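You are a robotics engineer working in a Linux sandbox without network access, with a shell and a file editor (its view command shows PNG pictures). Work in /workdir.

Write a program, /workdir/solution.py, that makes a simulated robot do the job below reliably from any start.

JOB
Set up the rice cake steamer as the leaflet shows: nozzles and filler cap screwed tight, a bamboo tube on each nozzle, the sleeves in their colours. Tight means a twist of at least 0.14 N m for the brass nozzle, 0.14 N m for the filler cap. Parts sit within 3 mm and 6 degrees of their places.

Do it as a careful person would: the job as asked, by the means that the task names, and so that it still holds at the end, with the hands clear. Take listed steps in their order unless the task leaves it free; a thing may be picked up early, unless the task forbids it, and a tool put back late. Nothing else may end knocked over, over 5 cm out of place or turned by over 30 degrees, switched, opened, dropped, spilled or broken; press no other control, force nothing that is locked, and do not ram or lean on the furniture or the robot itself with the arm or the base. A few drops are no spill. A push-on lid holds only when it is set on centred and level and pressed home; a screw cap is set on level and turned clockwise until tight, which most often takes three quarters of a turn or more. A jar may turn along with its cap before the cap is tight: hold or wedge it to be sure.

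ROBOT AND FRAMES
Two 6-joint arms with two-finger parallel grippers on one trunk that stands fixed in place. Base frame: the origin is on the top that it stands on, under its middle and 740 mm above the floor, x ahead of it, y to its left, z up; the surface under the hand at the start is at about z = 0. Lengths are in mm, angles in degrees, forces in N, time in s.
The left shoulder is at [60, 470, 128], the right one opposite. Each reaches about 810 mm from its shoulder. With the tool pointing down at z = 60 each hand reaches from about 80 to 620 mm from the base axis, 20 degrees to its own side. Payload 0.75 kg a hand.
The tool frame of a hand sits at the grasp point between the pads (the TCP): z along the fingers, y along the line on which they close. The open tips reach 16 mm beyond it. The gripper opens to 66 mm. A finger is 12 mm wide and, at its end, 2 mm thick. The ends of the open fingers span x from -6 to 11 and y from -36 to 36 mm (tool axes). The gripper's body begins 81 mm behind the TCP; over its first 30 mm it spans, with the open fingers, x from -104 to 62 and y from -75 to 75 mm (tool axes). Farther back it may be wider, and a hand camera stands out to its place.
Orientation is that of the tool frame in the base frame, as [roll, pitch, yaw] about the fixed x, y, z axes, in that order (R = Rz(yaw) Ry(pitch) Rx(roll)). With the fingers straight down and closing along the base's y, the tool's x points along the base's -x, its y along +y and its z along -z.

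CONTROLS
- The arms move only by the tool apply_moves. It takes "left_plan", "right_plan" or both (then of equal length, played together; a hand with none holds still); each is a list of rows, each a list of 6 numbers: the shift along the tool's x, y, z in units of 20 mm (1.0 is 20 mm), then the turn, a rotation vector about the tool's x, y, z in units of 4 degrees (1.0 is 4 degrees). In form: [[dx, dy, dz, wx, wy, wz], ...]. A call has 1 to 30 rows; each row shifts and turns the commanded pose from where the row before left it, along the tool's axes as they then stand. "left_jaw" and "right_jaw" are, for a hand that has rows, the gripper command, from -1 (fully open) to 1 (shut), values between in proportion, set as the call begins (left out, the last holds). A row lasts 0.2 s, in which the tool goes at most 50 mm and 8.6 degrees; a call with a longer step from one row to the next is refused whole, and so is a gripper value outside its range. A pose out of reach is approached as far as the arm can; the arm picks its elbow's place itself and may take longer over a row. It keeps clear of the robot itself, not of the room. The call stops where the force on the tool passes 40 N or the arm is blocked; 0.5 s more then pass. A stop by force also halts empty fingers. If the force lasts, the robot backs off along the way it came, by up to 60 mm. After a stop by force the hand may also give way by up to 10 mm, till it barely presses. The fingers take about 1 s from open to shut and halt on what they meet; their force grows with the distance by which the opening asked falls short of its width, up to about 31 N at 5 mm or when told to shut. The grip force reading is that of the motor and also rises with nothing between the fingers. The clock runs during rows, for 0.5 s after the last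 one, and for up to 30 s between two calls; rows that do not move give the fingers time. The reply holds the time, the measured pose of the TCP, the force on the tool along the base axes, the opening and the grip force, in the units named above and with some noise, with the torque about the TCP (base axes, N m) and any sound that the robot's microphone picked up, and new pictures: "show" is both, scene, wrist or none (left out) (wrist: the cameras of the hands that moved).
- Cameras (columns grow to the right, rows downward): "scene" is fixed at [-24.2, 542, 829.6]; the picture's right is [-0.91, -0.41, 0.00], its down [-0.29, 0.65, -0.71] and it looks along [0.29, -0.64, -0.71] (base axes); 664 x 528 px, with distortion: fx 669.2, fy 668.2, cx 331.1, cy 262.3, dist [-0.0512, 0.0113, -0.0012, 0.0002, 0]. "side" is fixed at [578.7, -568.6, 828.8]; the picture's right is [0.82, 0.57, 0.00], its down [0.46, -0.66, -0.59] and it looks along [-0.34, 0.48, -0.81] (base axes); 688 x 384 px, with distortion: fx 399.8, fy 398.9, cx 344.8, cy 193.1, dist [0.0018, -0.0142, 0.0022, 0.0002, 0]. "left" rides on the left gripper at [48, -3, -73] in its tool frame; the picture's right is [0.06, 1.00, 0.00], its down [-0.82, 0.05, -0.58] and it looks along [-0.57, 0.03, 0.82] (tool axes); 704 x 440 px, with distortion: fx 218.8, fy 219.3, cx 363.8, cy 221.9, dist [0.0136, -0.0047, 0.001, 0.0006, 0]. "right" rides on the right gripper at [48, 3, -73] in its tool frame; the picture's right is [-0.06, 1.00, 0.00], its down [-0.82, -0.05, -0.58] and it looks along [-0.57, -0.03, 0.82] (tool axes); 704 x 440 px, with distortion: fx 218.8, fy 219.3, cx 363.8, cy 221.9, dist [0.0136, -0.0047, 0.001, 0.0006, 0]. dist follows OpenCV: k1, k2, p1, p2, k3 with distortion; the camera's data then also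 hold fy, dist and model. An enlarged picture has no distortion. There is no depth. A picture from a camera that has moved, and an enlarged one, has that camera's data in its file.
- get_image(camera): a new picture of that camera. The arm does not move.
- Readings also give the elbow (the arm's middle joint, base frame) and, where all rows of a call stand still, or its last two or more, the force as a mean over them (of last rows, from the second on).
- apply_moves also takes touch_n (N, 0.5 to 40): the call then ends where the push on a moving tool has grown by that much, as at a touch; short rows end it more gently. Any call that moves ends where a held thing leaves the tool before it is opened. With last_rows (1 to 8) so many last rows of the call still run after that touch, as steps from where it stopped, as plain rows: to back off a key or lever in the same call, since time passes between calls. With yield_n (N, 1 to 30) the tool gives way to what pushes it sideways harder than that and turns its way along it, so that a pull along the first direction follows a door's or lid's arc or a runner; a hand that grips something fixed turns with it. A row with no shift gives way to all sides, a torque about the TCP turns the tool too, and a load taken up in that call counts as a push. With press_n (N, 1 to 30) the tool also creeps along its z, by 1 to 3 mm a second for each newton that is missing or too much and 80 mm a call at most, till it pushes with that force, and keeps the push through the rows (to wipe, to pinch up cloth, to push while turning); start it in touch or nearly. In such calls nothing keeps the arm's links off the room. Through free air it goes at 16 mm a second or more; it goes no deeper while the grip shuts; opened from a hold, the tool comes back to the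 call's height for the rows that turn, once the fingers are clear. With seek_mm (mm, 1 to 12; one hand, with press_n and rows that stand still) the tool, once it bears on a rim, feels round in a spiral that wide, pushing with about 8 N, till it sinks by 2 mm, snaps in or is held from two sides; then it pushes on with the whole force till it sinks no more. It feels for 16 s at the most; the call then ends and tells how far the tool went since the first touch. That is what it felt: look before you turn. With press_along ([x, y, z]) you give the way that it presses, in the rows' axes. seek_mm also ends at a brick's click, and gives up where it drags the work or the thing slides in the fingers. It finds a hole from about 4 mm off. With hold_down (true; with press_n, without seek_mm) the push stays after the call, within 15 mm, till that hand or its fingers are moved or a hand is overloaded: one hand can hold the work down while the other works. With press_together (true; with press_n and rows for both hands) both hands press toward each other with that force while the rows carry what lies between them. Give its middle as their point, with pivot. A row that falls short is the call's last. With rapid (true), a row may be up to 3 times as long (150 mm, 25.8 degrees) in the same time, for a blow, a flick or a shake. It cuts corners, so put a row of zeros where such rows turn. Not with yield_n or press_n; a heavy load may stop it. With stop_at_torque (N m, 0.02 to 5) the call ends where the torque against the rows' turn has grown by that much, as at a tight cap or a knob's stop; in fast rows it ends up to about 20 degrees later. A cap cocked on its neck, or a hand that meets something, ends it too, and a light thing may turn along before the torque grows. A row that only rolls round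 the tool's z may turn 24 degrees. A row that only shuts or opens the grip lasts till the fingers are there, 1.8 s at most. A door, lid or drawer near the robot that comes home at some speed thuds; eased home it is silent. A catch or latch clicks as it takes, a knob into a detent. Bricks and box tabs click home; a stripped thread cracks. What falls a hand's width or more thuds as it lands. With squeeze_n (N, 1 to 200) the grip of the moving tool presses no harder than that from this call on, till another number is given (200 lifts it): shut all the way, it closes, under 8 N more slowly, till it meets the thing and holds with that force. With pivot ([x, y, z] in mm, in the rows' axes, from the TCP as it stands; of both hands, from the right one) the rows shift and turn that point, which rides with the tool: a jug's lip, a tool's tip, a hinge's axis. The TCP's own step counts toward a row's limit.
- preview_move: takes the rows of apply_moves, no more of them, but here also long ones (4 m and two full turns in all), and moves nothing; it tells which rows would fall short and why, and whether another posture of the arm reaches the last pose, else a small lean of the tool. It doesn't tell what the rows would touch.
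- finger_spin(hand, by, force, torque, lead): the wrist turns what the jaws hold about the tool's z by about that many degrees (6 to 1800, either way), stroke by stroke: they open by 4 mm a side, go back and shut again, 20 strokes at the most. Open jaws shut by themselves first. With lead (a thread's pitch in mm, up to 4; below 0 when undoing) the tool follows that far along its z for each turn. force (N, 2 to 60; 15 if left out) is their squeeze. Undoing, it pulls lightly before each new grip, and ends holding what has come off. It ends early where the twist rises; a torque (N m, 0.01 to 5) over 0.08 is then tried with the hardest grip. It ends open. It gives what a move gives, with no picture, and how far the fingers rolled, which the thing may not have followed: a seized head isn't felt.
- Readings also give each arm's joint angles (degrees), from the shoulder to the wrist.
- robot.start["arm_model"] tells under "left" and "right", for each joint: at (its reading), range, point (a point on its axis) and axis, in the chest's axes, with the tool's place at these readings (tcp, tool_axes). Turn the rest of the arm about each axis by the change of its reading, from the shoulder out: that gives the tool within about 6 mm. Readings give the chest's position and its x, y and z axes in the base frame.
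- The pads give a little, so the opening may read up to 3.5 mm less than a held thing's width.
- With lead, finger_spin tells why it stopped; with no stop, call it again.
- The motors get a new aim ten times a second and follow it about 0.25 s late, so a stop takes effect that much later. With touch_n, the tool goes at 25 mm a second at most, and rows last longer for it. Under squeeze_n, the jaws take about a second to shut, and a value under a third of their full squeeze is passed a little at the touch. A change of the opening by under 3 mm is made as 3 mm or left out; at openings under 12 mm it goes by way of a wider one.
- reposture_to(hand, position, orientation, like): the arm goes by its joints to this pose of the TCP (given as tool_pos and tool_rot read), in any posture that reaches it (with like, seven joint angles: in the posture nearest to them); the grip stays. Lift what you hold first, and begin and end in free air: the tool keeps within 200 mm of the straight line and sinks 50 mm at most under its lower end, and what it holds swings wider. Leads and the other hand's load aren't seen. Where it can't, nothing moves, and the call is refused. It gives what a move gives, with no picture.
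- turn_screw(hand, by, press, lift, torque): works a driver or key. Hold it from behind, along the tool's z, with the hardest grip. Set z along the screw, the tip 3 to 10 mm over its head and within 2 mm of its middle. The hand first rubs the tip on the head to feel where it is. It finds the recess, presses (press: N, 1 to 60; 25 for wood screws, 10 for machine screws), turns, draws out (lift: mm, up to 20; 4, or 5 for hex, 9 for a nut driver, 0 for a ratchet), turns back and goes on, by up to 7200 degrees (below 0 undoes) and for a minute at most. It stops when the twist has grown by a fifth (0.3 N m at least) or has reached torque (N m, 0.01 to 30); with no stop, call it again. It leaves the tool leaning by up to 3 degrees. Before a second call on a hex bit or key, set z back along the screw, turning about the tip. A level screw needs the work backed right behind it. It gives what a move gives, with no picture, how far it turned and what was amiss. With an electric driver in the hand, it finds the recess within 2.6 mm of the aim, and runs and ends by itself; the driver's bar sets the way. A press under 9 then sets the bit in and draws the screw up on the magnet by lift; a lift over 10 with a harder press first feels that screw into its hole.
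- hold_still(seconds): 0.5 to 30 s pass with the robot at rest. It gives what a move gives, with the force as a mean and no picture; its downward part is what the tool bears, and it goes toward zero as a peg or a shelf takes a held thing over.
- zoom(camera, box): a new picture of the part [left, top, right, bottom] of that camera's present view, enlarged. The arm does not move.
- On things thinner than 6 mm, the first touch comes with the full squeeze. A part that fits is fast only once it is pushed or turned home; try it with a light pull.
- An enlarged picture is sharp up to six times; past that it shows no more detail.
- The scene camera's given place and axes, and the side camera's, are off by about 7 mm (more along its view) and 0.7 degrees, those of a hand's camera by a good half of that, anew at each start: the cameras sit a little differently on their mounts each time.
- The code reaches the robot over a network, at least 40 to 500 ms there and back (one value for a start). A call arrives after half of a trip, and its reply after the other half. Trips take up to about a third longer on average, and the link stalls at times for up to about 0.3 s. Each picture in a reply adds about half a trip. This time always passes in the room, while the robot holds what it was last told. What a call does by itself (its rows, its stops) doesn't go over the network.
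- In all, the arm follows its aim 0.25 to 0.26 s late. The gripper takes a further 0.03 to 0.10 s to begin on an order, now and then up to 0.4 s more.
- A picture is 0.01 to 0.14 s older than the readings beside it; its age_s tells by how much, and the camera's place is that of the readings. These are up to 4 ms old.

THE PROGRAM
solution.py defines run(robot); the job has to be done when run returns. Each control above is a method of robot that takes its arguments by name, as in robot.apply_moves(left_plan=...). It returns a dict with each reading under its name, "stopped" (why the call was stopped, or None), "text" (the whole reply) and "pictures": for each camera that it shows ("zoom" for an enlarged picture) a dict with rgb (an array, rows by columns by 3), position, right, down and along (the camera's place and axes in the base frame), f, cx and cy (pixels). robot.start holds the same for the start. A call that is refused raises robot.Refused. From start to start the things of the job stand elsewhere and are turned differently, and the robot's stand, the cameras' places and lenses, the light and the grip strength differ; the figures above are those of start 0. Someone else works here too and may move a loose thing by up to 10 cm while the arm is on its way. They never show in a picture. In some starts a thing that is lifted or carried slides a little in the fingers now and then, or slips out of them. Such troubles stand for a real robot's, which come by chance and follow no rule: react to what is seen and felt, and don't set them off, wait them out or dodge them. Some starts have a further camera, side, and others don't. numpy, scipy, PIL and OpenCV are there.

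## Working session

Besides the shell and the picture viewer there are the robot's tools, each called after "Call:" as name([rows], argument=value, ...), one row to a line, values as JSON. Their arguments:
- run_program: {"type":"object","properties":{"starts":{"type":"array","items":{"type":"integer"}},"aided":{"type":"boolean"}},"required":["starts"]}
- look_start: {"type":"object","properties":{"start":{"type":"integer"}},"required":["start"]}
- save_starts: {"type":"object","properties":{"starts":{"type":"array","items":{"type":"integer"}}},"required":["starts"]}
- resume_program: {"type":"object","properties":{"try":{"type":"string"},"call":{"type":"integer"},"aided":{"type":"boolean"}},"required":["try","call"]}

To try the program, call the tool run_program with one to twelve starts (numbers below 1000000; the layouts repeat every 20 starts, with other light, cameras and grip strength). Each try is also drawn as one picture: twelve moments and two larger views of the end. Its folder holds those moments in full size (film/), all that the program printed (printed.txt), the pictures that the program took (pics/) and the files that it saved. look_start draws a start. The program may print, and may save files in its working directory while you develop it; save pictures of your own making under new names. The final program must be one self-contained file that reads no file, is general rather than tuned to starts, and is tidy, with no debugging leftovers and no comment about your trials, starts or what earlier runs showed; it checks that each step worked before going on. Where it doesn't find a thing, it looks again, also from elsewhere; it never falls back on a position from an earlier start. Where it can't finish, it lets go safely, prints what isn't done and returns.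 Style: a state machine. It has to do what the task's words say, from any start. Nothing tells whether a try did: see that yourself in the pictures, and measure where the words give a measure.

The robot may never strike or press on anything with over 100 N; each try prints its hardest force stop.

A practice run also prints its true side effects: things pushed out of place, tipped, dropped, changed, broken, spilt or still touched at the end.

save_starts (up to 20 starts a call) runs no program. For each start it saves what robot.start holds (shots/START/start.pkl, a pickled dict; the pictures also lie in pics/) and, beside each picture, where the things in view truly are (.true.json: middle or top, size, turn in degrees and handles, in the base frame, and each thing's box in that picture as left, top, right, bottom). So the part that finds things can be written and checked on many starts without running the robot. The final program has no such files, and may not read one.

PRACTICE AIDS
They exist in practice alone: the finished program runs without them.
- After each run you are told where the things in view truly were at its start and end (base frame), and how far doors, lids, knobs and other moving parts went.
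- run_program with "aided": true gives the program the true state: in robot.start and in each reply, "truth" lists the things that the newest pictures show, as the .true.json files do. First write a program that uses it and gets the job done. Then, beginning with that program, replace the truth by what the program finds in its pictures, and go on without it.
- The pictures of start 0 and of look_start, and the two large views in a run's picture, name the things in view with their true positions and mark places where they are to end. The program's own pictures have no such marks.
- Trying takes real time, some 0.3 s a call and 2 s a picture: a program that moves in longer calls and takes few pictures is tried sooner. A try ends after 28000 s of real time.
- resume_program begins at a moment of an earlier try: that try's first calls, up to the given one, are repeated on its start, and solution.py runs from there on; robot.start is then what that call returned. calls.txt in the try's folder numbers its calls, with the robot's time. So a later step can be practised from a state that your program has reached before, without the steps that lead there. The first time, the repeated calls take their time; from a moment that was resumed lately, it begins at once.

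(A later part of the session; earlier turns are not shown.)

Call:
run_program(starts=[1004,1012,1014,1015,1016,1017,1018,1019,2327,3140,4453,5561])

```text
start 1004: the program ran to its end; ended at 1046 s after 572 calls; force stops 0; side effects: none; picture: runs/031_start1004/film.png
truly, at the start (base frame, mm): steamer boiler middle [199.0, -7.0, 45.0], turned 10.0 degrees; bamboo tube middle [94.0, -315.0, 55.0], turned -42.0 degrees; red rattan sleeve middle [273.0, -197.0, 24.0], turned -94.0 degrees; bamboo tube middle [267.0, -277.0, 59.0], turned -94.0 degrees; yellow rattan sleeve middle [362.0, -204.0, 24.0], turned -94.0 degrees; bamboo tube middle [357.0, -283.0, 59.0], turned -94.0 degrees; green rattan sleeve middle [85.0, -230.0, 20.0], turned -14.0 degrees; brass nozzle middle [156.0, 232.0, 22.0], turned -100.0 degrees; brass nozzle middle [218.0, 296.0, 22.0], turned -100.0 degrees; brass nozzle middle [264.0, 212.0, 22.0], turned -100.0 degrees; filler cap middle [322.0, 278.0, 14.0], turned -100.0 degrees; rice cake steamer leaflet middle [539.0, 38.0, 133.0], turned -89.0 degrees; bamboo tray middle [270.0, -237.0, 9.0], turned -94.0 degrees; nozzle tray middle [232.0, 258.0, 7.0], turned -100.0 degrees
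truly, at the end (base frame, mm): steamer boiler middle [198.0, -4.0, 45.0], turned 10.0 degrees; bamboo tube middle [146.0, 2.0, 148.0], turned 85.0 degrees; red rattan sleeve middle [146.0, 2.0, 150.0], turned -84.0 degrees; bamboo tube middle [189.0, 48.0, 148.0], turned -71.0 degrees; yellow rattan sleeve middle [190.0, 47.0, 150.0], turned -67.0 degrees; bamboo tube middle [246.0, 18.0, 148.0], turned -42.0 degrees; green rattan sleeve middle [246.0, 19.0, 150.0], turned 42.0 degrees; brass nozzle middle [189.0, 48.0, 96.0], turned 35.0 degrees; brass nozzle middle [146.0, 1.0, 96.0], turned 164.0 degrees; brass nozzle middle [245.0, 18.0, 96.0], turned 30.0 degrees; filler cap middle [206.0, -51.0, 88.0], turned 12.0 degrees; nozzle tray middle [232.0, 258.0, 7.0], turned -100.0 degrees; bamboo tray middle [270.0, -237.0, 9.0], turned -94.0 degrees
Setback: the nozzle is not where it was
The steamer is set up: least twist read 0.28 N m, worst misfit 37% of what is allowed.

start 1012: the program ran to its end; ended at 892 s after 564 calls; force stops 0; side effects: none; picture: runs/031_start1012/film.png
truly, at the start (base frame, mm): steamer boiler middle [323.0, 69.0, 45.0], turned 179.0 degrees; bamboo tube middle [196.0, -280.0, 55.0], turned -176.0 degrees; red rattan sleeve middle [349.0, -140.0, 24.0], turned -88.0 degrees; bamboo tube middle [352.0, -220.0, 59.0], turned -88.0 degrees; yellow rattan sleeve middle [439.0, -137.0, 24.0], turned -88.0 degrees; bamboo tube middle [442.0, -217.0, 59.0], turned -88.0 degrees; green rattan sleeve middle [274.0, -144.0, 24.0], turned 48.0 degrees; brass nozzle middle [278.0, 271.0, 22.0], turned -99.0 degrees; brass nozzle middle [339.0, 337.0, 22.0], turned -99.0 degrees; brass nozzle middle [386.0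, 254.0, 22.0], turned -99.0 degrees; filler cap middle [443.0, 321.0, 14.0], turned -99.0 degrees; nozzle tray middle [353.0, 300.0, 7.0], turned -99.0 degrees; bamboo tray middle [351.0, -180.0, 9.0], turned -88.0 degrees; rice cake steamer leaflet middle [630.0, 57.0, 133.0], turned -92.0 degrees
truly, at the end (base frame, mm): steamer boiler middle [321.0, 71.0, 45.0], turned 179.0 degrees; bamboo tube middle [320.0, 20.0, 148.0], turned 168.0 degrees; red rattan sleeve middle [372.0, 57.0, 150.0], turned -148.0 degrees; bamboo tube middle [371.0, 57.0, 148.0], turned -105.0 degrees; yellow rattan sleeve middle [320.0, 21.0, 150.0], turned -58.0 degrees; bamboo tube middle [271.0, 59.0, 148.0], turned -58.0 degrees; green rattan sleeve middle [271.0, 59.0, 150.0], turned 47.0 degrees; brass nozzle middle [371.0, 57.0, 96.0], turned 51.0 degrees; brass nozzle middle [271.0, 59.0, 96.0], turned 3.0 degrees; brass nozzle middle [320.0, 19.0, 96.0], turned 21.0 degrees; filler cap middle [322.0, 119.0, 88.0], turned 15.0 degrees; nozzle tray middle [353.0, 300.0, 7.0], turned -99.0 degrees; bamboo tray middle [350.0, -180.0, 9.0], turned -88.0 degrees
Setback: the cap is not where it was
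The steamer is set up: least twist read 0.28 N m, worst misfit 20% of what is allowed.

start 1014: the program ran to its end; ended at 927 s after 572 calls; force stops 0; side effects: none; picture: runs/031_start1014/film.png
truly, at the start (base frame, mm): steamer boiler middle [285.0, -1.0, 45.0], turned 174.0 degrees; bamboo tube middle [247.0, -200.0, 59.0], turned 151.0 degrees; red rattan sleeve middle [305.0, -200.0, 24.0], turned -90.0 degrees; bamboo tube middle [305.0, -280.0, 59.0], turned -90.0 degrees; yellow rattan sleeve middle [395.0, -200.0, 24.0], turned -90.0 degrees; bamboo tube middle [395.0, -280.0, 59.0], turned -90.0 degrees; green rattan sleeve middle [132.0, -265.0, 20.0], turned 156.0 degrees; brass nozzle middle [229.0, 207.0, 22.0], turned -90.0 degrees; brass nozzle middle [279.0, 282.0, 22.0], turned -90.0 degrees; brass nozzle middle [339.0, 207.0, 22.0], turned -90.0 degrees; filler cap middle [384.0, 281.0, 14.0], turned -90.0 degrees; nozzle tray middle [299.0, 247.0, 7.0], turned -90.0 degrees; bamboo tray middle [305.0, -240.0, 9.0], turned -90.0 degrees; rice cake steamer leaflet middle [584.0, 35.0, 133.0], turned -87.0 degrees
truly, at the end (base frame, mm): steamer boiler middle [280.0, 5.0, 45.0], turned 172.0 degrees; bamboo tube middle [273.0, -46.0, 148.0], turned -153.0 degrees; red rattan sleeve middle [328.0, -16.0, 150.0], turned -98.0 degrees; bamboo tube middle [328.0, -15.0, 148.0], turned -82.0 degrees; yellow rattan sleeve middle [273.0, -47.0, 150.0], turned -53.0 degrees; bamboo tube middle [229.0, -1.0, 148.0], turned -81.0 degrees; green rattan sleeve middle [229.0, -2.0, 150.0], turned 166.0 degrees; brass nozzle middle [328.0, -15.0, 96.0], turned 58.0 degrees; brass nozzle middle [229.0, -1.0, 96.0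], turned 16.0 degrees; brass nozzle middle [273.0, -46.0, 96.0], turned 19.0 degrees; filler cap middle [287.0, 53.0, 88.0], turned 179.0 degrees; nozzle tray middle [299.0, 247.0, 7.0], turned -90.0 degrees; bamboo tray middle [305.0, -240.0, 9.0], turned -90.0 degrees
The steamer is set up: least twist read 0.28 N m, worst misfit 23% of what is allowed.

start 1015: the program ran to its end; ended at 1074 s after 655 calls; force stops 0; side effects: none; picture: runs/031_start1015/film.png
truly, at the start (base frame, mm): steamer boiler middle [300.0, -66.0, 45.0], turned -90.0 degrees; bamboo tube middle [63.0, -253.0, 55.0], turned 129.0 degrees; red rattan sleeve middle [305.0, -250.0, 24.0], turned -90.0 degrees; bamboo tube middle [305.0, -330.0, 59.0], turned -90.0 degrees; yellow rattan sleeve middle [395.0, -250.0, 24.0], turned -90.0 degrees; bamboo tube middle [395.0, -330.0, 59.0], turned -90.0 degrees; green rattan sleeve middle [223.0, -272.0, 24.0], turned 165.0 degrees; brass nozzle middle [221.0, 154.0, 22.0], turned -95.0 degrees; brass nozzle middle [278.0, 224.0, 22.0], turned -95.0 degrees; brass nozzle middle [330.0, 143.0, 22.0], turned -95.0 degrees; filler cap middle [382.0, 213.0, 14.0], turned -95.0 degrees; nozzle tray middle [295.0, 187.0, 7.0], turned -95.0 degrees; bamboo tray middle [305.0, -290.0, 9.0], turned -90.0 degrees; rice cake steamer leaflet middle [588.0, -75.0, 133.0], turned -88.0 degrees
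truly, at the end (base frame, mm): steamer boiler middle [302.0, -72.0, 45.0], turned -94.0 degrees; bamboo tube middle [312.0, -123.0, 148.0], turned 93.0 degrees; red rattan sleeve middle [320.0, -24.0, 150.0], turned -34.0 degrees; bamboo tube middle [319.0, -23.0, 148.0], turned -67.0 degrees; yellow rattan sleeve middle [355.0, -75.0, 150.0], turned -49.0 degrees; bamboo tube middle [354.0, -76.0, 148.0], turned -63.0 degrees; green rattan sleeve middle [313.0, -124.0, 150.0], turned -173.0 degrees; brass nozzle middle [312.0, -123.0, 96.0], turned 15.0 degrees; brass nozzle middle [319.0, -23.0, 96.0], turned 48.0 degrees; brass nozzle middle [354.0, -76.0, 96.0], turned -42.0 degrees; filler cap middle [255.0, -69.0, 88.0], turned 14.0 degrees; bamboo tray middle [305.0, -290.0, 9.0], turned -90.0 degrees; soy sauce cruet middle [350.0, 730.0, 171.0], turned -90.0 degrees; nozzle tray middle [295.0, 187.0, 7.0], turned -96.0 degrees; polvoron press leaflet middle [363.0, 830.0, 443.0], turned -90.0 degrees
The steamer is set up: least twist read 0.28 N m, worst misfit 21% of what is allowed.

start 1016: the program ran to its end; ended at 1117 s after 607 calls; force stops 1, the hardest at 40 N; side effects: none; picture: runs/031_start1016/film.png
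truly, at the start (base frame, mm): steamer boiler middle [258.0, -13.0, 45.0], turned -174.0 degrees; bamboo tube middle [-57.0, -195.0, 55.0], turned -155.0 degrees; red rattan sleeve middle [253.0, -208.0, 24.0], turned -88.0 degrees; bamboo tube middle [256.0, -288.0, 59.0], turned -88.0 degrees; yellow rattan sleeve middle [343.0, -205.0, 24.0], turned -88.0 degrees; bamboo tube middle [346.0, -285.0, 59.0], turned -88.0 degrees; green rattan sleeve middle [170.0, -286.0, 24.0], turned 0.0 degrees; brass nozzle middle [163.0, 200.0, 22.0], turned -103.0 degrees; brass nozzle middle [228.0, 262.0, 22.0], turned -103.0 degrees; brass nozzle middle [270.0, 175.0, 22.0], turned -103.0 degrees; filler cap middle [331.0, 238.0, 14.0], turned -103.0 degrees; bamboo tray middle [255.0, -248.0, 9.0], turned -88.0 degrees; nozzle tray middle [240.0, 223.0, 7.0], turned -103.0 degrees; rice cake steamer leaflet middle [539.0, -48.0, 133.0], turned -92.0 degrees
truly, at the end (base frame, mm): steamer boiler middle [261.0, -7.0, 45.0], turned -171.0 degrees; bamboo tube middle [312.0, -13.0, 148.0], turned 154.0 degrees; red rattan sleeve middle [312.0, -13.0, 150.0], turned -80.0 degrees; bamboo tube middle [213.0, -28.0, 148.0], turned -52.0 degrees; yellow rattan sleeve middle [268.0, -59.0, 150.0], turned -35.0 degrees; bamboo tube middle [268.0, -59.0, 148.0], turned -33.0 degrees; green rattan sleeve middle [213.0, -28.0, 150.0], turned 84.0 degrees; brass nozzle middle [312.0, -13.0, 96.0], turned 61.0 degrees; brass nozzle middle [213.0, -28.0, 96.0], turned 9.0 degrees; brass nozzle middle [269.0, -59.0, 96.0], turned 32.0 degrees; filler cap middle [253.0, 40.0, 88.0], turned -12.0 degrees; bamboo tray middle [255.0, -248.0, 9.0], turned -88.0 degrees; nozzle tray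 middle [240.0, 223.0, 7.0], turned -103.0 degrees
The steamer is set up: least twist read 0.27 N m, worst misfit 54% of what is allowed.

start 1017: the program ran to its end; ended at 992 s after 597 calls; force stops 0; side effects: none; picture: runs/031_start1017/film.png
truly, at the start (base frame, mm): steamer boiler middle [213.0, 3.0, 45.0], turned -93.0 degrees; bamboo tube middle [34.0, -323.0, 55.0], turned -93.0 degrees; red rattan sleeve middle [216.0, -207.0, 24.0], turned -89.0 degrees; bamboo tube middle [217.0, -287.0, 59.0], turned -89.0 degrees; yellow rattan sleeve middle [306.0, -205.0, 24.0], turned -89.0 degrees; bamboo tube middle [307.0, -285.0, 59.0], turned -89.0 degrees; green rattan sleeve middle [133.0, -219.0, 24.0], turned -55.0 degrees; brass nozzle middle [131.0, 217.0, 22.0], turned -95.0 degrees; brass nozzle middle [187.0, 287.0, 22.0], turned -95.0 degrees; brass nozzle middle [240.0, 207.0, 22.0], turned -95.0 degrees; filler cap middle [292.0, 278.0, 14.0], turned -95.0 degrees; rice cake steamer leaflet middle [482.0, 12.0, 133.0], turned -87.0 degrees; nozzle tray middle [204.0, 251.0, 7.0], turned -95.0 degrees; bamboo tray middle [217.0, -247.0, 9.0], turned -89.0 degrees
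truly, at the end (base frame, mm): steamer boiler middle [210.0, 9.0, 45.0], turned -95.0 degrees; bamboo tube middle [219.0, -42.0, 148.0], turned 12.0 degrees; red rattan sleeve middle [229.0, 57.0, 150.0], turned -79.0 degrees; bamboo tube middle [229.0, 57.0, 148.0], turned -95.0 degrees; yellow rattan sleeve middle [261.0, 3.0, 150.0], turned -64.0 degrees; bamboo tube middle [262.0, 4.0, 148.0], turned -48.0 degrees; green rattan sleeve middle [219.0, -42.0, 150.0], turned -45.0 degrees; brass nozzle middle [262.0, 5.0, 96.0], turned 75.0 degrees; brass nozzle middle [228.0, 58.0, 96.0], turned 39.0 degrees; brass nozzle middle [219.0, -42.0, 96.0], turned 36.0 degrees; filler cap middle [162.0, 14.0, 88.0], turned 10.0 degrees; nozzle tray middle [204.0, 251.0, 7.0], turned -95.0 degrees; bamboo tray middle [218.0, -246.0, 9.0], turned -89.0 degrees
Setback: the tube is not home
Setback: the tube is not home
The steamer is set up: least twist read 0.28 N m, worst misfit 71% of what is allowed.

start 1018: the program ran to its end; ended at 1133 s after 617 calls; force stops 0; side effects: none; picture: runs/031_start1018/film.png
truly, at the start (base frame, mm): steamer boiler middle [315.0, -58.0, 45.0], turned -94.0 degrees; bamboo tube middle [184.0, -266.0, 55.0], turned -114.0 degrees; red rattan sleeve middle [368.0, -264.0, 24.0], turned -90.0 degrees; bamboo tube middle [367.0, -344.0, 59.0], turned -90.0 degrees; yellow rattan sleeve middle [458.0, -265.0, 24.0], turned -90.0 degrees; bamboo tube middle [457.0, -345.0, 59.0], turned -90.0 degrees; green rattan sleeve middle [278.0, -264.0, 24.0], turned -90.0 degrees; brass nozzle middle [262.0, 163.0, 22.0], turned -91.0 degrees; brass nozzle middle [314.0, 237.0, 22.0], turned -91.0 degrees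; brass nozzle middle [372.0, 160.0, 22.0], turned -91.0 degrees; filler cap middle [419.0, 234.0, 14.0], turned -91.0 degrees; bamboo tray middle [367.0, -304.0, 9.0], turned -90.0 degrees; nozzle tray middle [333.0, 201.0, 7.0], turned -91.0 degrees; rice cake steamer leaflet middle [622.0, -34.0, 133.0], turned -89.0 degrees
truly, at the end (base frame, mm): steamer boiler middle [314.0, -58.0, 45.0], turned -97.0 degrees; bamboo tube middle [321.0, -109.0, 148.0], turned -106.0 degrees; red rattan sleeve middle [334.0, -9.0, 150.0], turned -173.0 degrees; bamboo tube middle [334.0, -10.0, 148.0], turned -54.0 degrees; yellow rattan sleeve middle [365.0, -64.0, 150.0], turned -52.0 degrees; bamboo tube middle [365.0, -64.0, 148.0], turned -41.0 degrees; green rattan sleeve middle [322.0, -110.0, 150.0], turned -82.0 degrees; brass nozzle middle [321.0, -110.0, 96.0], turned 133.0 degrees; brass nozzle middle [333.0, -10.0, 96.0], turned 48.0 degrees; brass nozzle middle [365.0, -65.0, 96.0], turned -11.0 degrees; filler cap middle [266.0, -52.0, 88.0], turned 9.0 degrees; bamboo tray middle [367.0, -304.0, 9.0], turned -90.0 degrees; nozzle tray middle [333.0, 201.0, 7.0], turned -91.0 degrees
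Setback: the tube slid in the fingers
The steamer is set up: least twist read 0.29 N m, worst misfit 18% of what is allowed.

start 1019: the program ran to its end; ended at 893 s after 456 calls; force stops 0; side effects: none; picture: runs/031_start1019/film.png
truly, at the start (base frame, mm): steamer boiler middle [288.0, -3.0, 45.0], turned -164.0 degrees; bamboo tube middle [78.0, -193.0, 55.0], turned -53.0 degrees; red rattan sleeve middle [321.0, -215.0, 24.0], turned -93.0 degrees; bamboo tube middle [318.0, -295.0, 59.0], turned -93.0 degrees; yellow rattan sleeve middle [411.0, -219.0, 24.0], turned -93.0 degrees; bamboo tube middle [407.0, -299.0, 59.0], turned -93.0 degrees; green rattan sleeve middle [52.0, -263.0, 20.0], turned -78.0 degrees; brass nozzle middle [223.0, 208.0, 22.0], turned -96.0 degrees; brass nozzle middle [280.0, 278.0, 22.0], turned -96.0 degrees; brass nozzle middle [332.0, 198.0, 22.0], turned -96.0 degrees; filler cap middle [384.0, 268.0, 14.0], turned -96.0 degrees; bamboo tray middle [319.0, -255.0, 9.0], turned -93.0 degrees; nozzle tray middle [296.0, 241.0, 7.0], turned -96.0 degrees; rice cake steamer leaflet middle [582.0, -11.0, 133.0], turned -88.0 degrees
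truly, at the end (base frame, mm): steamer boiler middle [288.0, -3.0, 45.0], turned -164.0 degrees; bamboo tube middle [78.0, -193.0, 55.0], turned -53.0 degrees; red rattan sleeve middle [321.0, -215.0, 24.0], turned -93.0 degrees; bamboo tube middle [318.0, -295.0, 59.0], turned -93.0 degrees; yellow rattan sleeve middle [411.0, -219.0, 24.0], turned -93.0 degrees; bamboo tube middle [407.0, -299.0, 59.0], turned -93.0 degrees; green rattan sleeve middle [52.0, -263.0, 20.0], turned -78.0 degrees; brass nozzle middle [223.0, 208.0, 22.0], turned -96.0 degrees; brass nozzle middle [280.0, 278.0, 22.0], turned -96.0 degrees; brass nozzle middle [332.0, 198.0, 22.0], turned -96.0 degrees; filler cap middle [384.0, 268.0, 14.0], turned -96.0 degrees; bamboo tray middle [319.0, -255.0, 9.0], turned -93.0 degrees; nozzle tray middle [296.0, 241.0, 7.0], turned -96.0 degrees; soy sauce cruet middle [350.0, 780.0, 171.0], turned -90.0 degrees
Setback: the left arm could not be calibrated
Setback: the left arm could not be calibrated
Setback: the left arm could not be calibrated
Setback: the left arm could not be calibrated
Setback: the left arm could not be calibrated
Setback: the left arm could not be calibrated
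Setback: the left arm could not be calibrated
Setback: the left arm could not be calibrated
Setback: the left arm could not be calibrated
Setback: the left arm could not be calibrated
Setback: the left arm could not be calibrated
Setback: the left arm could not be calibrated
Setback: the left arm could not be calibrated
Not done: the cap at place 4, the nozzle at place 1, the nozzle at place 2, the nozzle at place 3, the tube at place 1, the tube at place 2, the tube at place 3, the sleeve at place 1, the sleeve at place 2, the sleeve at place 3

start 2327: the program ran to its end; ended at 1340 s after 715 calls; force stops 0; side effects: none; picture: runs/031_start2327/film.png
truly, at the start (base frame, mm): steamer boiler middle [382.0, -54.0, 45.0], turned -87.0 degrees; bamboo tube middle [296.0, -293.0, 59.0], turned 175.0 degrees; red rattan sleeve middle [358.0, -257.0, 24.0], turned -89.0 degrees; bamboo tube middle [359.0, -337.0, 59.0], turned -89.0 degrees; yellow rattan sleeve middle [448.0, -256.0, 24.0], turned -89.0 degrees; bamboo tube middle [449.0, -336.0, 59.0], turned -89.0 degrees; green rattan sleeve middle [182.0, -331.0, 20.0], turned -130.0 degrees; brass nozzle middle [263.0, 171.0, 22.0], turned -98.0 degrees; brass nozzle middle [322.0, 239.0, 22.0], turned -98.0 degrees; brass nozzle middle [372.0, 156.0, 22.0], turned -98.0 degrees; filler cap middle [427.0, 224.0, 14.0], turned -98.0 degrees; bamboo tray middle [358.0, -297.0, 9.0], turned -89.0 degrees; nozzle tray middle [338.0, 201.0, 7.0], turned -98.0 degrees; rice cake steamer leaflet middle [630.0, -6.0, 133.0], turned -87.0 degrees
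truly, at the end (base frame, mm): steamer boiler middle [361.0, -82.0, 45.0], turned -80.0 degrees; bamboo tube middle [365.0, -30.0, 148.0], turned -131.0 degrees; red rattan sleeve middle [365.0, -31.0, 150.0], turned -139.0 degrees; bamboo tube middle [412.0, -73.0, 148.0], turned -37.0 degrees; yellow rattan sleeve middle [412.0, -73.0, 150.0], turned -64.0 degrees; bamboo tube middle [383.0, -129.0, 148.0], turned -77.0 degrees; green rattan sleeve middle [383.0, -130.0, 150.0], turned -165.0 degrees; brass nozzle middle [383.0, -129.0, 96.0], turned -5.0 degrees; brass nozzle middle [365.0, -30.0, 96.0], turned -89.0 degrees; brass nozzle middle [412.0, -73.0, 96.0], turned 85.0 degrees; filler cap middle [314.0, -91.0, 88.0], turned 9.0 degrees; bamboo tray middle [359.0, -298.0, 9.0], turned -89.0 degrees; nozzle tray middle [338.0, 201.0, 7.0], turned -98.0 degrees; soy sauce cruet middle [400.0, 730.0, 171.0], turned -90.0 degrees; vinegar cruet middle [490.0, 730.0, 171.0], turned -90.0 degrees
The steamer is set up: least twist read 0.28 N m, worst misfit 28% of what is allowed.

start 3140: the program ran to its end; ended at 1264 s after 677 calls; force stops 0; side effects: none; picture: runs/031_start3140/film.png
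truly, at the start (base frame, mm): steamer boiler middle [351.0, -104.0, 45.0], turned -89.0 degrees; bamboo tube middle [61.0, -337.0, 55.0], turned -66.0 degrees; red rattan sleeve middle [360.0, -304.0, 24.0], turned -95.0 degrees; bamboo tube middle [353.0, -384.0, 59.0], turned -95.0 degrees; yellow rattan sleeve middle [450.0, -312.0, 24.0], turned -95.0 degrees; bamboo tube middle [443.0, -392.0, 59.0], turned -95.0 degrees; green rattan sleeve middle [271.0, -297.0, 24.0], turned -95.0 degrees; brass nozzle middle [285.0, 100.0, 22.0], turned -91.0 degrees; brass nozzle middle [336.0, 174.0, 22.0], turned -91.0 degrees; brass nozzle middle [395.0, 98.0, 22.0], turned -91.0 degrees; filler cap middle [441.0, 173.0, 14.0], turned -91.0 degrees; nozzle tray middle [356.0, 139.0, 7.0], turned -91.0 degrees; bamboo tray middle [357.0, -344.0, 9.0], turned -95.0 degrees; rice cake steamer leaflet middle [630.0, -136.0, 133.0], turned -92.0 degrees
truly, at the end (base frame, mm): steamer boiler middle [350.0, -108.0, 45.0], turned -92.0 degrees; bamboo tube middle [362.0, -159.0, 148.0], turned 36.0 degrees; red rattan sleeve middle [366.0, -59.0, 150.0], turned -170.0 degrees; bamboo tube middle [365.0, -59.0, 148.0], turned -66.0 degrees; yellow rattan sleeve middle [402.0, -111.0, 150.0], turned -52.0 degrees; bamboo tube middle [402.0, -110.0, 148.0], turned -36.0 degrees; green rattan sleeve middle [362.0, -159.0, 150.0], turned -79.0 degrees; brass nozzle middle [362.0, -159.0, 96.0], turned 14.0 degrees; brass nozzle middle [365.0, -59.0, 96.0], turned -84.0 degrees; brass nozzle middle [402.0, -110.0, 96.0], turned -107.0 degrees; filler cap middle [302.0, -107.0, 88.0], turned 98.0 degrees; bamboo tray middle [357.0, -344.0, 9.0], turned -95.0 degrees; polvoron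 press leaflet middle [413.0, 780.0, 443.0], turned -90.0 degrees; nozzle tray middle [356.0, 139.0, 7.0], turned -91.0 degrees
The steamer is set up: least twist read 0.27 N m, worst misfit 12% of what is allowed.

start 4453: the program ran to its end; ended at 1024 s after 610 calls; force stops 0; side effects: none; picture: runs/031_start4453/film.png
truly, at the start (base frame, mm): steamer boiler middle [334.0, 40.0, 45.0], turned -176.0 degrees; bamboo tube middle [181.0, -251.0, 55.0], turned 72.0 degrees; red rattan sleeve middle [363.0, -161.0, 24.0], turned -90.0 degrees; bamboo tube middle [363.0, -241.0, 59.0], turned -90.0 degrees; yellow rattan sleeve middle [453.0, -161.0, 24.0], turned -90.0 degrees; bamboo tube middle [453.0, -241.0, 59.0], turned -90.0 degrees; green rattan sleeve middle [256.0, -174.0, 24.0], turned 21.0 degrees; brass nozzle middle [271.0, 267.0, 22.0], turned -95.0 degrees; brass nozzle middle [327.0, 338.0, 22.0], turned -95.0 degrees; brass nozzle middle [381.0, 258.0, 22.0], turned -95.0 degrees; filler cap middle [432.0, 329.0, 14.0], turned -95.0 degrees; bamboo tray middle [363.0, -201.0, 9.0], turned -90.0 degrees; nozzle tray middle [344.0, 301.0, 7.0], turned -95.0 degrees; rice cake steamer leaflet middle [640.0, 19.0, 133.0], turned -90.0 degrees
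truly, at the end (base frame, mm): steamer boiler middle [334.0, 44.0, 45.0], turned -175.0 degrees; bamboo tube middle [338.0, -8.0, 148.0], turned 61.0 degrees; red rattan sleeve middle [386.0, 36.0, 150.0], turned -130.0 degrees; bamboo tube middle [386.0, 35.0, 148.0], turned -87.0 degrees; yellow rattan sleeve middle [339.0, -7.0, 150.0], turned -40.0 degrees; bamboo tube middle [285.0, 26.0, 148.0], turned -70.0 degrees; green rattan sleeve middle [286.0, 26.0, 150.0], turned 24.0 degrees; brass nozzle middle [285.0, 26.0, 96.0], turned 38.0 degrees; brass nozzle middle [385.0, 34.0, 96.0], turned 37.0 degrees; brass nozzle middle [338.0, -8.0, 96.0], turned 25.0 degrees; filler cap middle [330.0, 91.0, 88.0], turned 7.0 degrees; nozzle tray middle [344.0, 301.0, 7.0], turned -95.0 degrees; bamboo tray middle [363.0, -200.0, 9.0], turned -90.0 degrees
The steamer is set up: least twist read 0.29 N m, worst misfit 43% of what is allowed.

start 5561: the program ran to its end; ended at 1145 s after 675 calls; force stops 0; side effects: none; picture: runs/031_start5561/film.png
truly, at the start (base frame, mm): steamer boiler middle [305.0, -51.0, 45.0], turned -91.0 degrees; bamboo tube middle [142.0, -340.0, 55.0], turned 44.0 degrees; red rattan sleeve middle [320.0, -261.0, 24.0], turned -87.0 degrees; bamboo tube middle [324.0, -341.0, 59.0], turned -87.0 degrees; yellow rattan sleeve middle [409.0, -255.0, 24.0], turned -87.0 degrees; bamboo tube middle [414.0, -335.0, 59.0], turned -87.0 degrees; green rattan sleeve middle [132.0, -236.0, 20.0], turned 54.0 degrees; brass nozzle middle [223.0, 180.0, 22.0], turned -103.0 degrees; brass nozzle middle [288.0, 242.0, 22.0], turned -103.0 degrees; brass nozzle middle [330.0, 156.0, 22.0], turned -103.0 degrees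; filler cap middle [390.0, 219.0, 14.0], turned -103.0 degrees; bamboo tray middle [322.0, -301.0, 9.0], turned -87.0 degrees; nozzle tray middle [300.0, 204.0, 7.0], turned -103.0 degrees; rice cake steamer leaflet middle [580.0, -55.0, 133.0], turned -90.0 degrees
truly, at the end (base frame, mm): steamer boiler middle [303.0, -52.0, 45.0], turned -98.0 degrees; bamboo tube middle [309.0, -104.0, 148.0], turned -92.0 degrees; red rattan sleeve middle [324.0, -4.0, 150.0], turned -78.0 degrees; bamboo tube middle [323.0, -4.0, 148.0], turned -50.0 degrees; yellow rattan sleeve middle [355.0, -59.0, 150.0], turned -43.0 degrees; bamboo tube middle [355.0, -59.0, 148.0], turned -37.0 degrees; green rattan sleeve middle [310.0, -105.0, 150.0], turned 32.0 degrees; brass nozzle middle [354.0, -59.0, 96.0], turned -39.0 degrees; brass nozzle middle [323.0, -4.0, 96.0], turned -109.0 degrees; brass nozzle middle [309.0, -104.0, 96.0], turned -65.0 degrees; filler cap middle [255.0, -46.0, 88.0], turned -10.0 degrees; bamboo tray middle [323.0, -300.0, 9.0], turned -86.0 degrees; nozzle tray middle [300.0, 203.0, 7.0], turned -103.0 degrees; polvoron press leaflet middle [364.0, 830.0, 443.0], turned -90.0 degrees
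Setback: the left arm stopped in row 3 (left hand): the held thing left the tool
The steamer is set up: least twist read 0.29 N m, worst misfit 44% of what is allowed.
```

```bash
cd /workdir; cat src/60_eyes.py; ls runs/031_start1019/pics | head -60; ls runs/031_start1019/pics | wc -l
```

```text
# ---------------------------------------------------------------- finding the things

SIGHTLINE = about_y(-14 * DEG) @ UP     # along which the hand's camera sees well past the fingers, in tool axes
SQUARE = 48.0
GROUND = 2.0                            # between the table and the floors of the trays


def squares(xs, ys):
    """The middles of the squares that tile a stretch of the table."""
    return np.array(list(itertools.product(np.arange(*xs, SQUARE), np.arange(*ys, SQUARE), [0.0])))


def tint(rgb):
    """Red against green and green against blue, whatever the brightness."""
    return -np.diff(np.log(np.asarray(rgb) + 4.0))


def level(frame):
    """The boiler's frame set upright on the table, its lid staying where it is."""
    return pose(about_z(heading(frame)), place(frame, BOILER_PIVOT) * [1, 1, 0])


def leeway(fallen, aside, up):
    """How far a loose part may be turned and shifted from where it is expected, along its own axes."""
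    return [0.1, 0.08, 0.001, 6, aside, aside] if fallen else [0.003, 0.003, 0.001, aside, aside, up]


def fit_boiler(view, body, guess, reach, yaws):
    """Fits the lid, then the fittings on it, turned by any of these angles, and then the whole."""
    give = [0.08, 0.08, 0.05, 15, 15, 15]
    lid = locate(view, body[:1], [guess], give, reach, pivot=BOILER_PIVOT, level=False)
    spun = [aligned(lid.pose, guess) @ pose(about_z(yaw * DEG)) for yaw in yaws]
    fits = matches(view, body[1:], spun, give, 10, pivot=BOILER_PIVOT, count=5)
    return best_of([refine(view, body, fit.pose, give, pivot=BOILER_PIVOT) for fit in fits[:2]])


class Eyes:
    """Finds the things in the hands' pictures and keeps the scene up to date."""

    def __init__(self, scene):
        self.scene = scene

    def screens(self, without=(), mounted=True):
        """The parts, which may hide what is looked at."""
        poses = {arm.held: arm.tool @ arm.held.grip for arm in self.scene.arms if arm.held}
        return [(part.shape, poses.get(part, part.pose)) for part in self.scene.parts
                if (mounted or part.site is None) and part not in without]

    def vantages(self, arm, target, distances, step=20):
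        """Postures from which the camera looks at the target from these distances."""
        clearance, found = self.scene.gauge(arm, FULL_OPENING, alone=True), []
        for azimuth, lean, distance in itertools.product(range(0, 360, step), (-10, 5, 20, 35), distances):
            rotation = pointing(azimuth * DEG, lean * DEG)
            joints = arm.solve(pose(rotation, target - rotation @ (arm.eye[:3, 3] + distance * SIGHTLINE)))
            if joints is not None and strain(joints) < 3.5 and clearance(joints) > 28:
                found.append(joints)
        return found

    def go_and_see(self, arm, vantages, merit=lambda joints: 0.0):
        """Goes to the best of the vantages, the length of the way counting against it."""
        if not vantages:
            raise Setback(f"no vantage for the {arm.name} arm")
        start = arm.joints
        self.scene.make_way(arm)
        best = max(vantages, key=lambda joints: merit(joints) - abs(joints - start).max() - 2 * self.scene.whim())
        self.scene.travel(arm, best, opening=None if arm.held else FULL_OPENING)

    def overviews(self, arms, targets):
        """Whole pictures from above these points, with the arms that took them."""
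        for arm, target in itertools.product(arms, np.array(targets, float)):
            vantages = self.vantages(arm, target, (420, 480))
            if vantages:
                self.go_and_see(arm, vantages, lambda joints: -strain(joints))
                yield arm, arm.picture()

    def find_leaflet(self):
        """Finds the leaflet by its drawing of the boiler from above."""
        guesses = [shift(*square) @ DRAWING_POSE for square in squares((300, 750), (-450, 400))]
        give = [0.12, 0.05, 0.08, 15, 15, 15]
        for arm, view in self.overviews(self.scene.arms[::-1], [(480, -150, 60), (420, -300, 60), (480, 100, 60)]):
            for rough in matches(view, DRAWING, guesses, give, SQUARE / 2)[:2]:
                near = arm.picture(rough.pose[:3, 3], 85)
                fit = locate(near, DRAWING, [rough.pose], give, 12, level=False)
                if fit.score > 0.65:
                    self.scene.drawing = fit.pose
                    return self.read_drawing(near, fit.pose)
        raise Setback("the leaflet is not to be seen")

    @staticmethod
    def read_drawing(view, frame):
        """The colour of the sleeve at each site: of the three rings the reddest, the greenest and the other."""
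        rings = [place(frame, centre + 10.2 * circle(24)) for centre in DRAWN_SITES[:FILLER]]
        redness = [tint(np.median(view.colours(view.project(ring)), axis=0))[0] for ring in rings]
        return [("green", "yellow", "red")[rank] for rank in np.argsort(np.argsort(redness))]

    def find_boiler(self):
        """Finds the boiler, wherever it stands and however it is turned."""
        guesses = [shift(*square) for square in squares((100, 520), (-300, 320))]
        give, body = [0.06, 0.06, 0.1, 15, 15, 15], self.scene.boiler_body()
        for arm, view in self.overviews(self.scene.arms[::-1], [(270, -30, 80), (200, -100, 80), (300, 120, 80)]):
            for rough in matches(view, body[:1], guesses, give, SQUARE / 2, pivot=BOILER_PIVOT)[:2]:
                near = arm.picture(place(rough.pose, BOILER_PIVOT), 125)
                fit = fit_boiler(near, body, rough.pose, 20, range(0, 360, 5))
                if fit.score > 0.7:
                    self.scene.boiler_astray = False
                    return self.scene.move_boiler(level(fit.pose))
        raise Setback("the boiler is not to be seen")

    def calibrate(self, arm, calibration):
        """Looks at the fingertips, and at the boiler from the postures that tell most about the arm's errors."""
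        looks, failed = 0, []

        def merit(joints):
            return (np.linalg.slogdet(calibration.doubt(arm, joints))[1]
                    - 9 * sum(abs(joints - other).max() < 0.3 for other in failed))

        while looks < 5 or arm not in calibration.fingertips:
            if len(failed) > 3 or looks > 8:
                raise Setback(f"the {arm.name} arm could not be calibrated")
            middle = place(self.scene.boiler, BOILER_PIVOT)
            self.go_and_see(arm, self.vantages(arm, middle, (210, 270)), merit)
            if arm not in calibration.fingertips:
                self.sight_fingertips(arm, calibration)
            doubt = np.sqrt(np.diag(calibration.doubt(arm, arm.joints))[3:].max())
            view = arm.picture(middle, 130 if doubt > 3 else 100)
            fit = fit_boiler(view, BARE_BOILER, self.scene.boiler, min(60, 8 + 3 * doubt), (-6, -3, 0, 3, 6))
            if fit.score > 0.7 and calibration.add_sighting(arm, view, fit):
                self.scene.boiler, looks = calibration.boiler, looks + 1
            else:
                failed.append(arm.joints)

    @staticmethod
    def sight_fingertips(arm, calibration):
        view = arm.picture(place(arm.tool, FINGERTIPS), 62)
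        view.pose, view.masked[:] = arm.mount, 0
        guesses = [shift(*arm.mount[:3, 2] * depth) for depth in (-10, -5, 0, 5, 10)]
        fit = locate(view, finger_wire(arm.opening), guesses, [0.003] * 3 + [5] * 3, 13,
                     pivot=FINGERTIPS, level=False, count=8)
        if fit.score > 0.75:
            calibration.fingertips[arm] = place(inverse(arm.mount) @ fit.pose, FINGERTIPS)
            calibration.update()

    def haunts(self):
        """The squares on which a missing part may be, and how likely each one is."""
        scene, table = self.scene, squares((-70, 560), (-528, 540)) + GROUND * UP
        columns = scene.columns(scene.parts)
        free = (span(table[:, None], columns) > columns[:, 2] - SQUARE / 2).all(1)
        spots = table[free & (place(inverse(scene.drawing), table)[:, 2] > -SQUARE / 2)]
        if scene.last_seen is None:
            return spots, np.exp(-span(spots, scene.boiler[:3, 3]) / 300)
        spots = np.r_[spots, squares((-48, 50), (-48, 50)) + place(scene.boiler, UP * LID.high)]
        return spots, np.exp(-span(spots, scene.last_seen) / 100)

    def search(self):
        """Looks over the table, first where the missing parts are likeliest, till none is missing."""
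        scene = self.scene
        spots, chances = self.haunts()
        targets = [*itertools.product((40, 220, 400), (-380, -190, 0, 190, 380), [20.0]), spots[chances.argmax()]]
        stops = [(arm, joints, scene.in_sight(arm, joints, spots + 20 * UP)) for arm in scene.arms
                 for target in targets if target[1] * arm.side > -100
                 for joints in self.vantages(arm, np.array(target), (400,), step=45)]
        for _ in range(min(16, len(stops))):
            gains = [chances @ seen / (3 + abs(joints - arm.joints).max() + scene.whim())
                     for arm, joints, seen in stops]
            arm, joints, seen = stops.pop(np.argmax(gains))
            self.go_and_see(arm, [joints])
            view = arm.picture(place(arm.tool @ arm.eye, (0, -140, 400)), 220)
            shown = view.shows(view.project(spots + 20 * UP))
            likeliest = [] if scene.last_seen is None else spots[np.argsort(-chances * shown)[:32]]
            self.spot_parts(arm, view, spots[shown], likeliest)
            if not scene.missing():
                return
            chances[seen] *= 0.15
        scene.last_seen = scene.boiler[:3, 3]
        raise Setback("not to be seen: " + ", ".join(str(Part(kind, None, colour)) for kind, colour in scene.missing()))

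    def spot_parts(self, arm, view, spots, likeliest):
        """Adds the missing parts that stand on the spots, or have fallen on the likeliest, after a closer look."""
        scene = self.scene
        tried = [spots, likeliest, likeliest[:12], likeliest[:12]][:4 if scene.unrest > 0.5 else 2]
        found = [(fit, Part(kind, fit.pose)) for kind in sorted({kind for kind, _ in scene.missing()})
                 for fit in self.fit_loose(view, kind, tried, SQUARE / 2, 14)]
        for rough, part in sorted(found, key=lambda entry: -entry[0].score):
            if rough.score > (0.6 if part.fallen else 0.68) and self.is_missing(view, part):
                near = arm.picture(part.middle, part.shape.high / 2 + 25)
                on_lid = span(part.middle, scene.boiler[:3, 3]) < LID.radius
                spot = [np.r_[part.middle[:2], LID.high if on_lid else GROUND]]
                fits = self.fit_loose(near, part.kind, [spot] * (4 if len(likeliest) else 1), 12, 8, self.screens())
                fit = max(fits, key=lambda fit: fit.score - 0.04 * is_fallen(fit.pose), default=best_of([]))
                part.rest_at(fit.pose)
                if fit.score > 0.7 - 0.04 * scene.unrest and self.is_missing(near, part):
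                    scene.parts.append(part)

    @staticmethod
    def fit_loose(view, kind, spots, reach, count, screens=()):
        """Fits of a part at each of its slopes; spots has a list for each."""
        part = Part(kind, None)
        return [fit for slope, where in zip(SLOPES[kind], spots)
                for fit in matches(view, part.body, resting(kind, where, slope), leeway(slope > 0, 10, 2), reach,
                                   screens, part.centre, count=count)]

    def is_missing(self, view, part):
        """Whether a part is by itself and coloured like a missing one. It is given that one's colour."""
        scene, columns = self.scene, self.scene.columns(self.scene.parts)
        if (any(np.linalg.norm(other.middle - part.middle) < 28 for other in scene.parts)
                or ((span(part.middle, columns) < columns[:, 2] + 10) & (part.middle[2] < columns[:, 3])).any()):
            return False
        seen = tint(colour_of(view, part.shape, part.pose, self.screens()))
        for kind, colour in scene.missing():
            _, least, most = STOCK[kind, colour]
            if kind == part.kind and (seen > least).all() and (seen < most).all():
                part.colour = colour
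                return True
        return False

    def sight(self, arm, part, reach):
        """Finds a loose part exactly, within reach of where it was last seen."""
        view = arm.picture(part.middle, part.shape.high / 2 + 10 + reach)
        fit = locate(view, part.body, [part.pose], leeway(part.fallen, 20, 0.7), reach, self.screens([part]),
                     part.centre)
        moved = np.linalg.norm(place(fit.pose, part.centre) - part.middle)
        if fit.score < 0.55 or moved > 1.5 * reach + 4 * part.fallen:
            self.scene.forget(part)
            raise Setback(f"{part} is not where it was")
        part.rest_at(fit.pose)

    def sight_boiler(self, arm, site=None):
        """Finds the boiler exactly, going by all but what is at the site. Returns the picture."""
        scene = self.scene
        tallest = max([part.top for part in scene.parts if part.site is not None] + [STUD_TOP])
        view = arm.picture(place(scene.boiler, UP * (20 + 0.6 * tallest)), 75 + tallest / 3)
        screens = self.screens(mounted=False) + [(part.shape, part.pose) for part in scene.mounted(site)]
        arguments = view, scene.boiler_body(site)
        give = [0.004, 0.004, 0.02, 4, 4, 1.5]
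        fit = refine(*arguments, level(scene.boiler), give, screens, BOILER_PIVOT)
        for enough, yaws in ((0.8, range(-6, 7, 3)), (0.7, range(-36, 37, 4))):
            if fit.score < enough:
                spun = [level(scene.boiler) @ pose(about_z(yaw * DEG)) for yaw in yaws]
                fit = best_of([fit, locate(*arguments, spun, give, 20, screens, BOILER_PIVOT, count=5)])
        if fit.score < 0.58:
            scene.boiler_astray = True
            raise Setback("the boiler is not where it was")
        scene.move_boiler(fit.pose)
        return view

    def sight_held(self, arm):
        """Measures how the part lies in the fingers."""
        part, pivot = arm.held, UP * pinch_height(arm.held.grip)
        view = arm.picture(place(arm.tool @ part.grip, UP * min(part.shape.high / 2, 25)), part.shape.high / 2 + 24)
        guess, give = view.tool @ part.grip, [0.006, 0.04, 0.001, 3, 1, 3]
        fit = refine(view, part.body, guess, give, pivot=pivot, reaches=(16, 10, 7, 5, 3, 2))
        for enough, swings, sinks in ((0.8, range(-20, 21, 5), (-7, 0)), (0.6, range(-48, 49, 6), (-28, -14, 0))):
            if fit.score < enough:
                slid = [guess @ nudge(np.array([0, swing * DEG, 0, 0, 0, 0]), pivot) @ shift(0, 0, sink)
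                        for swing in swings for sink in sinks]
                fit = best_of([fit, locate(view, part.body, slid, give, 9, pivot=pivot, level=False, count=8)])
        if fit.score < 0.5:
            raise Setback(f"{part} is not to be made out in the fingers")
        part.grip = aligned(inverse(view.tool) @ fit.pose, part.grip)

    def sight_seat(self, arm, site, kind):
        """The pose at which a part of this kind will sit at the site, as seen from close by."""
        below = max(self.scene.mounted(site), key=lambda part: part.seat, default=None)
        shape, foot = (below.shape, below.seat) if below else (NECK if site == FILLER else STUD, 0.0)
        guess = below.pose if kind == "sleeve" else self.scene.boiler @ shift(*SITES[site] + UP * foot)
        view = arm.picture(place(guess, UP * (shape.high - 10)), 45 if kind == "sleeve" else 25)
        give = 0.015 if kind == "sleeve" else 0.001
        fit = refine(view, [(shape, np.zeros(3))], guess, [give, give, 0.001, 1, 1, 0.5], self.screens([below]),
                     UP * shape.low, (12, 8, 5, 3, 2))
        return (fit.pose if fit.score > 0.5 else guess) @ shift(0, 0, SEATS[kind] - foot)

    def follow(self, arm, part):
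        """Finds a part on the boiler from between the fingers; the boiler has moved as that part has."""
        view = arm.picture(part.middle, part.shape.high / 2 + 22)
        fit = locate(view, part.body, [part.pose], [0.003, 0.003, 0.001, 4, 4, 0.5], 6, self.screens([part]))
        if fit.score < 0.45:
            raise Setback(f"{part} is not to be made out on the boiler")
        moved = shift(*(fit.pose - part.pose)[:2, 3], 0)
        frame = moved @ part.pose
        self.scene.move_boiler(moved @ self.scene.boiler)
        part.pose = frame

    def inspect(self, arm, part):
        """Measures from aside how a part sits on the boiler, and a sleeve's tube too. Returns what was measured."""
        scene, height = self.scene, part.shape.high
        marks = place(part.pose, np.outer([max(0.1 * height, 92 - part.seat), height], UP))

        def merit(joints):
            sightline = unit(place(arm.chain(joints)[0], arm.eye[:3, 3]) - part.middle)
            return (2 * scene.in_sight(arm, joints, marks, scene.mounted(part.site)).sum()
                    - 8 * max(0, sightline[2] - 0.8) - 0.3 * strain(joints))

        between = (part.middle + place(scene.boiler, BOILER_PIVOT)) / 2
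        self.go_and_see(arm, self.vantages(arm, between, (200, 250)), merit)
        view = self.sight_boiler(arm, part.site)
        parts = [*scene.mounted(part.site, "tube"), part] if part.kind == "sleeve" else [part]
        for each in parts:
            each.unseen = 0 if self.measure(view, each) else each.unseen + 1
            if each.unseen:
                for other in scene.mounted(each.site) if each.unseen > 1 else []:
                    if other.seat >= each.seat:
                        scene.forget(other)
                raise Setback(f"{each} is not to be seen on the boiler")
        return parts

    def measure(self, view, part):
        """Fits a part at its site, however high and askew it sits. Tells whether it is there."""
        scene, screens = self.scene, self.screens([part])
        seat = scene.seat(part.site, part.kind)
        if part.kind == "sleeve":
            seat = scene.mounted(part.site, "tube")[0].pose @ shift(0, 0, SEATS["sleeve"] - SEATS["tube"])
        give, pivot = [0.05, 0.05, 0.001, 0.7, 0.7, 3], 10 * UP
        heights = np.arange(0, RIMS[part.kind] - SEATS[part.kind], 3.0)
        fit = best_of([refine(view, part.body, seat @ shift(0, 0, z), give, screens, pivot) for z in heights[:2]])
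        if fit.score < 0.8:
            rings = range({"tube": 4, "sleeve": 0}.get(part.kind, 2))
            leans = np.concatenate([np.zeros((1, 3))] + [circle(6 * ring + 6) * (ring + 1) * 2 * DEG for ring in rings])
            guesses = [seat @ nudge(np.r_[lean, UP * z], pivot) for lean in leans for z in heights]
            fit = best_of([fit, locate(view, part.body, guesses, give, 0.5, screens, pivot, count=6)])
        if fit.score > 0.62:
            part.pose, part.seat = fit.pose, (inverse(scene.boiler) @ fit.pose)[2, 3]
        return fit.score > 0.62
000_left.json
000_left.png
000_right.json
000_right.png
000_scene.json
000_scene.png
000_side.json
000_side.png
003_right.json
003_right.png
005_zoom.json
005_zoom.png
007_right.json
007_right.png
009_zoom.json
009_zoom.png
013_zoom.json
013_zoom.png
014_zoom.json
014_zoom.png
017_zoom.json
017_zoom.png
018_zoom.json
018_zoom.png
021_zoom.json
021_zoom.png
022_zoom.json
022_zoom.png
025_zoom.json
025_zoom.png
026_zoom.json
026_zoom.png
029_zoom.json
029_zoom.png
030_zoom.json
030_zoom.png
032_zoom.json
032_zoom.png
033_zoom.json
033_zoom.png
036_zoom.json
036_zoom.png
037_zoom.json
037_zoom.png
040_zoom.json
040_zoom.png
041_zoom.json
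041_zoom.png
044_zoom.json
044_zoom.png
045_zoom.json
045_zoom.png
049_right.json
049_right.png
050_zoom.json
050_zoom.png
053_right.json
053_right.png
054_zoom.json
054_zoom.png
580
```

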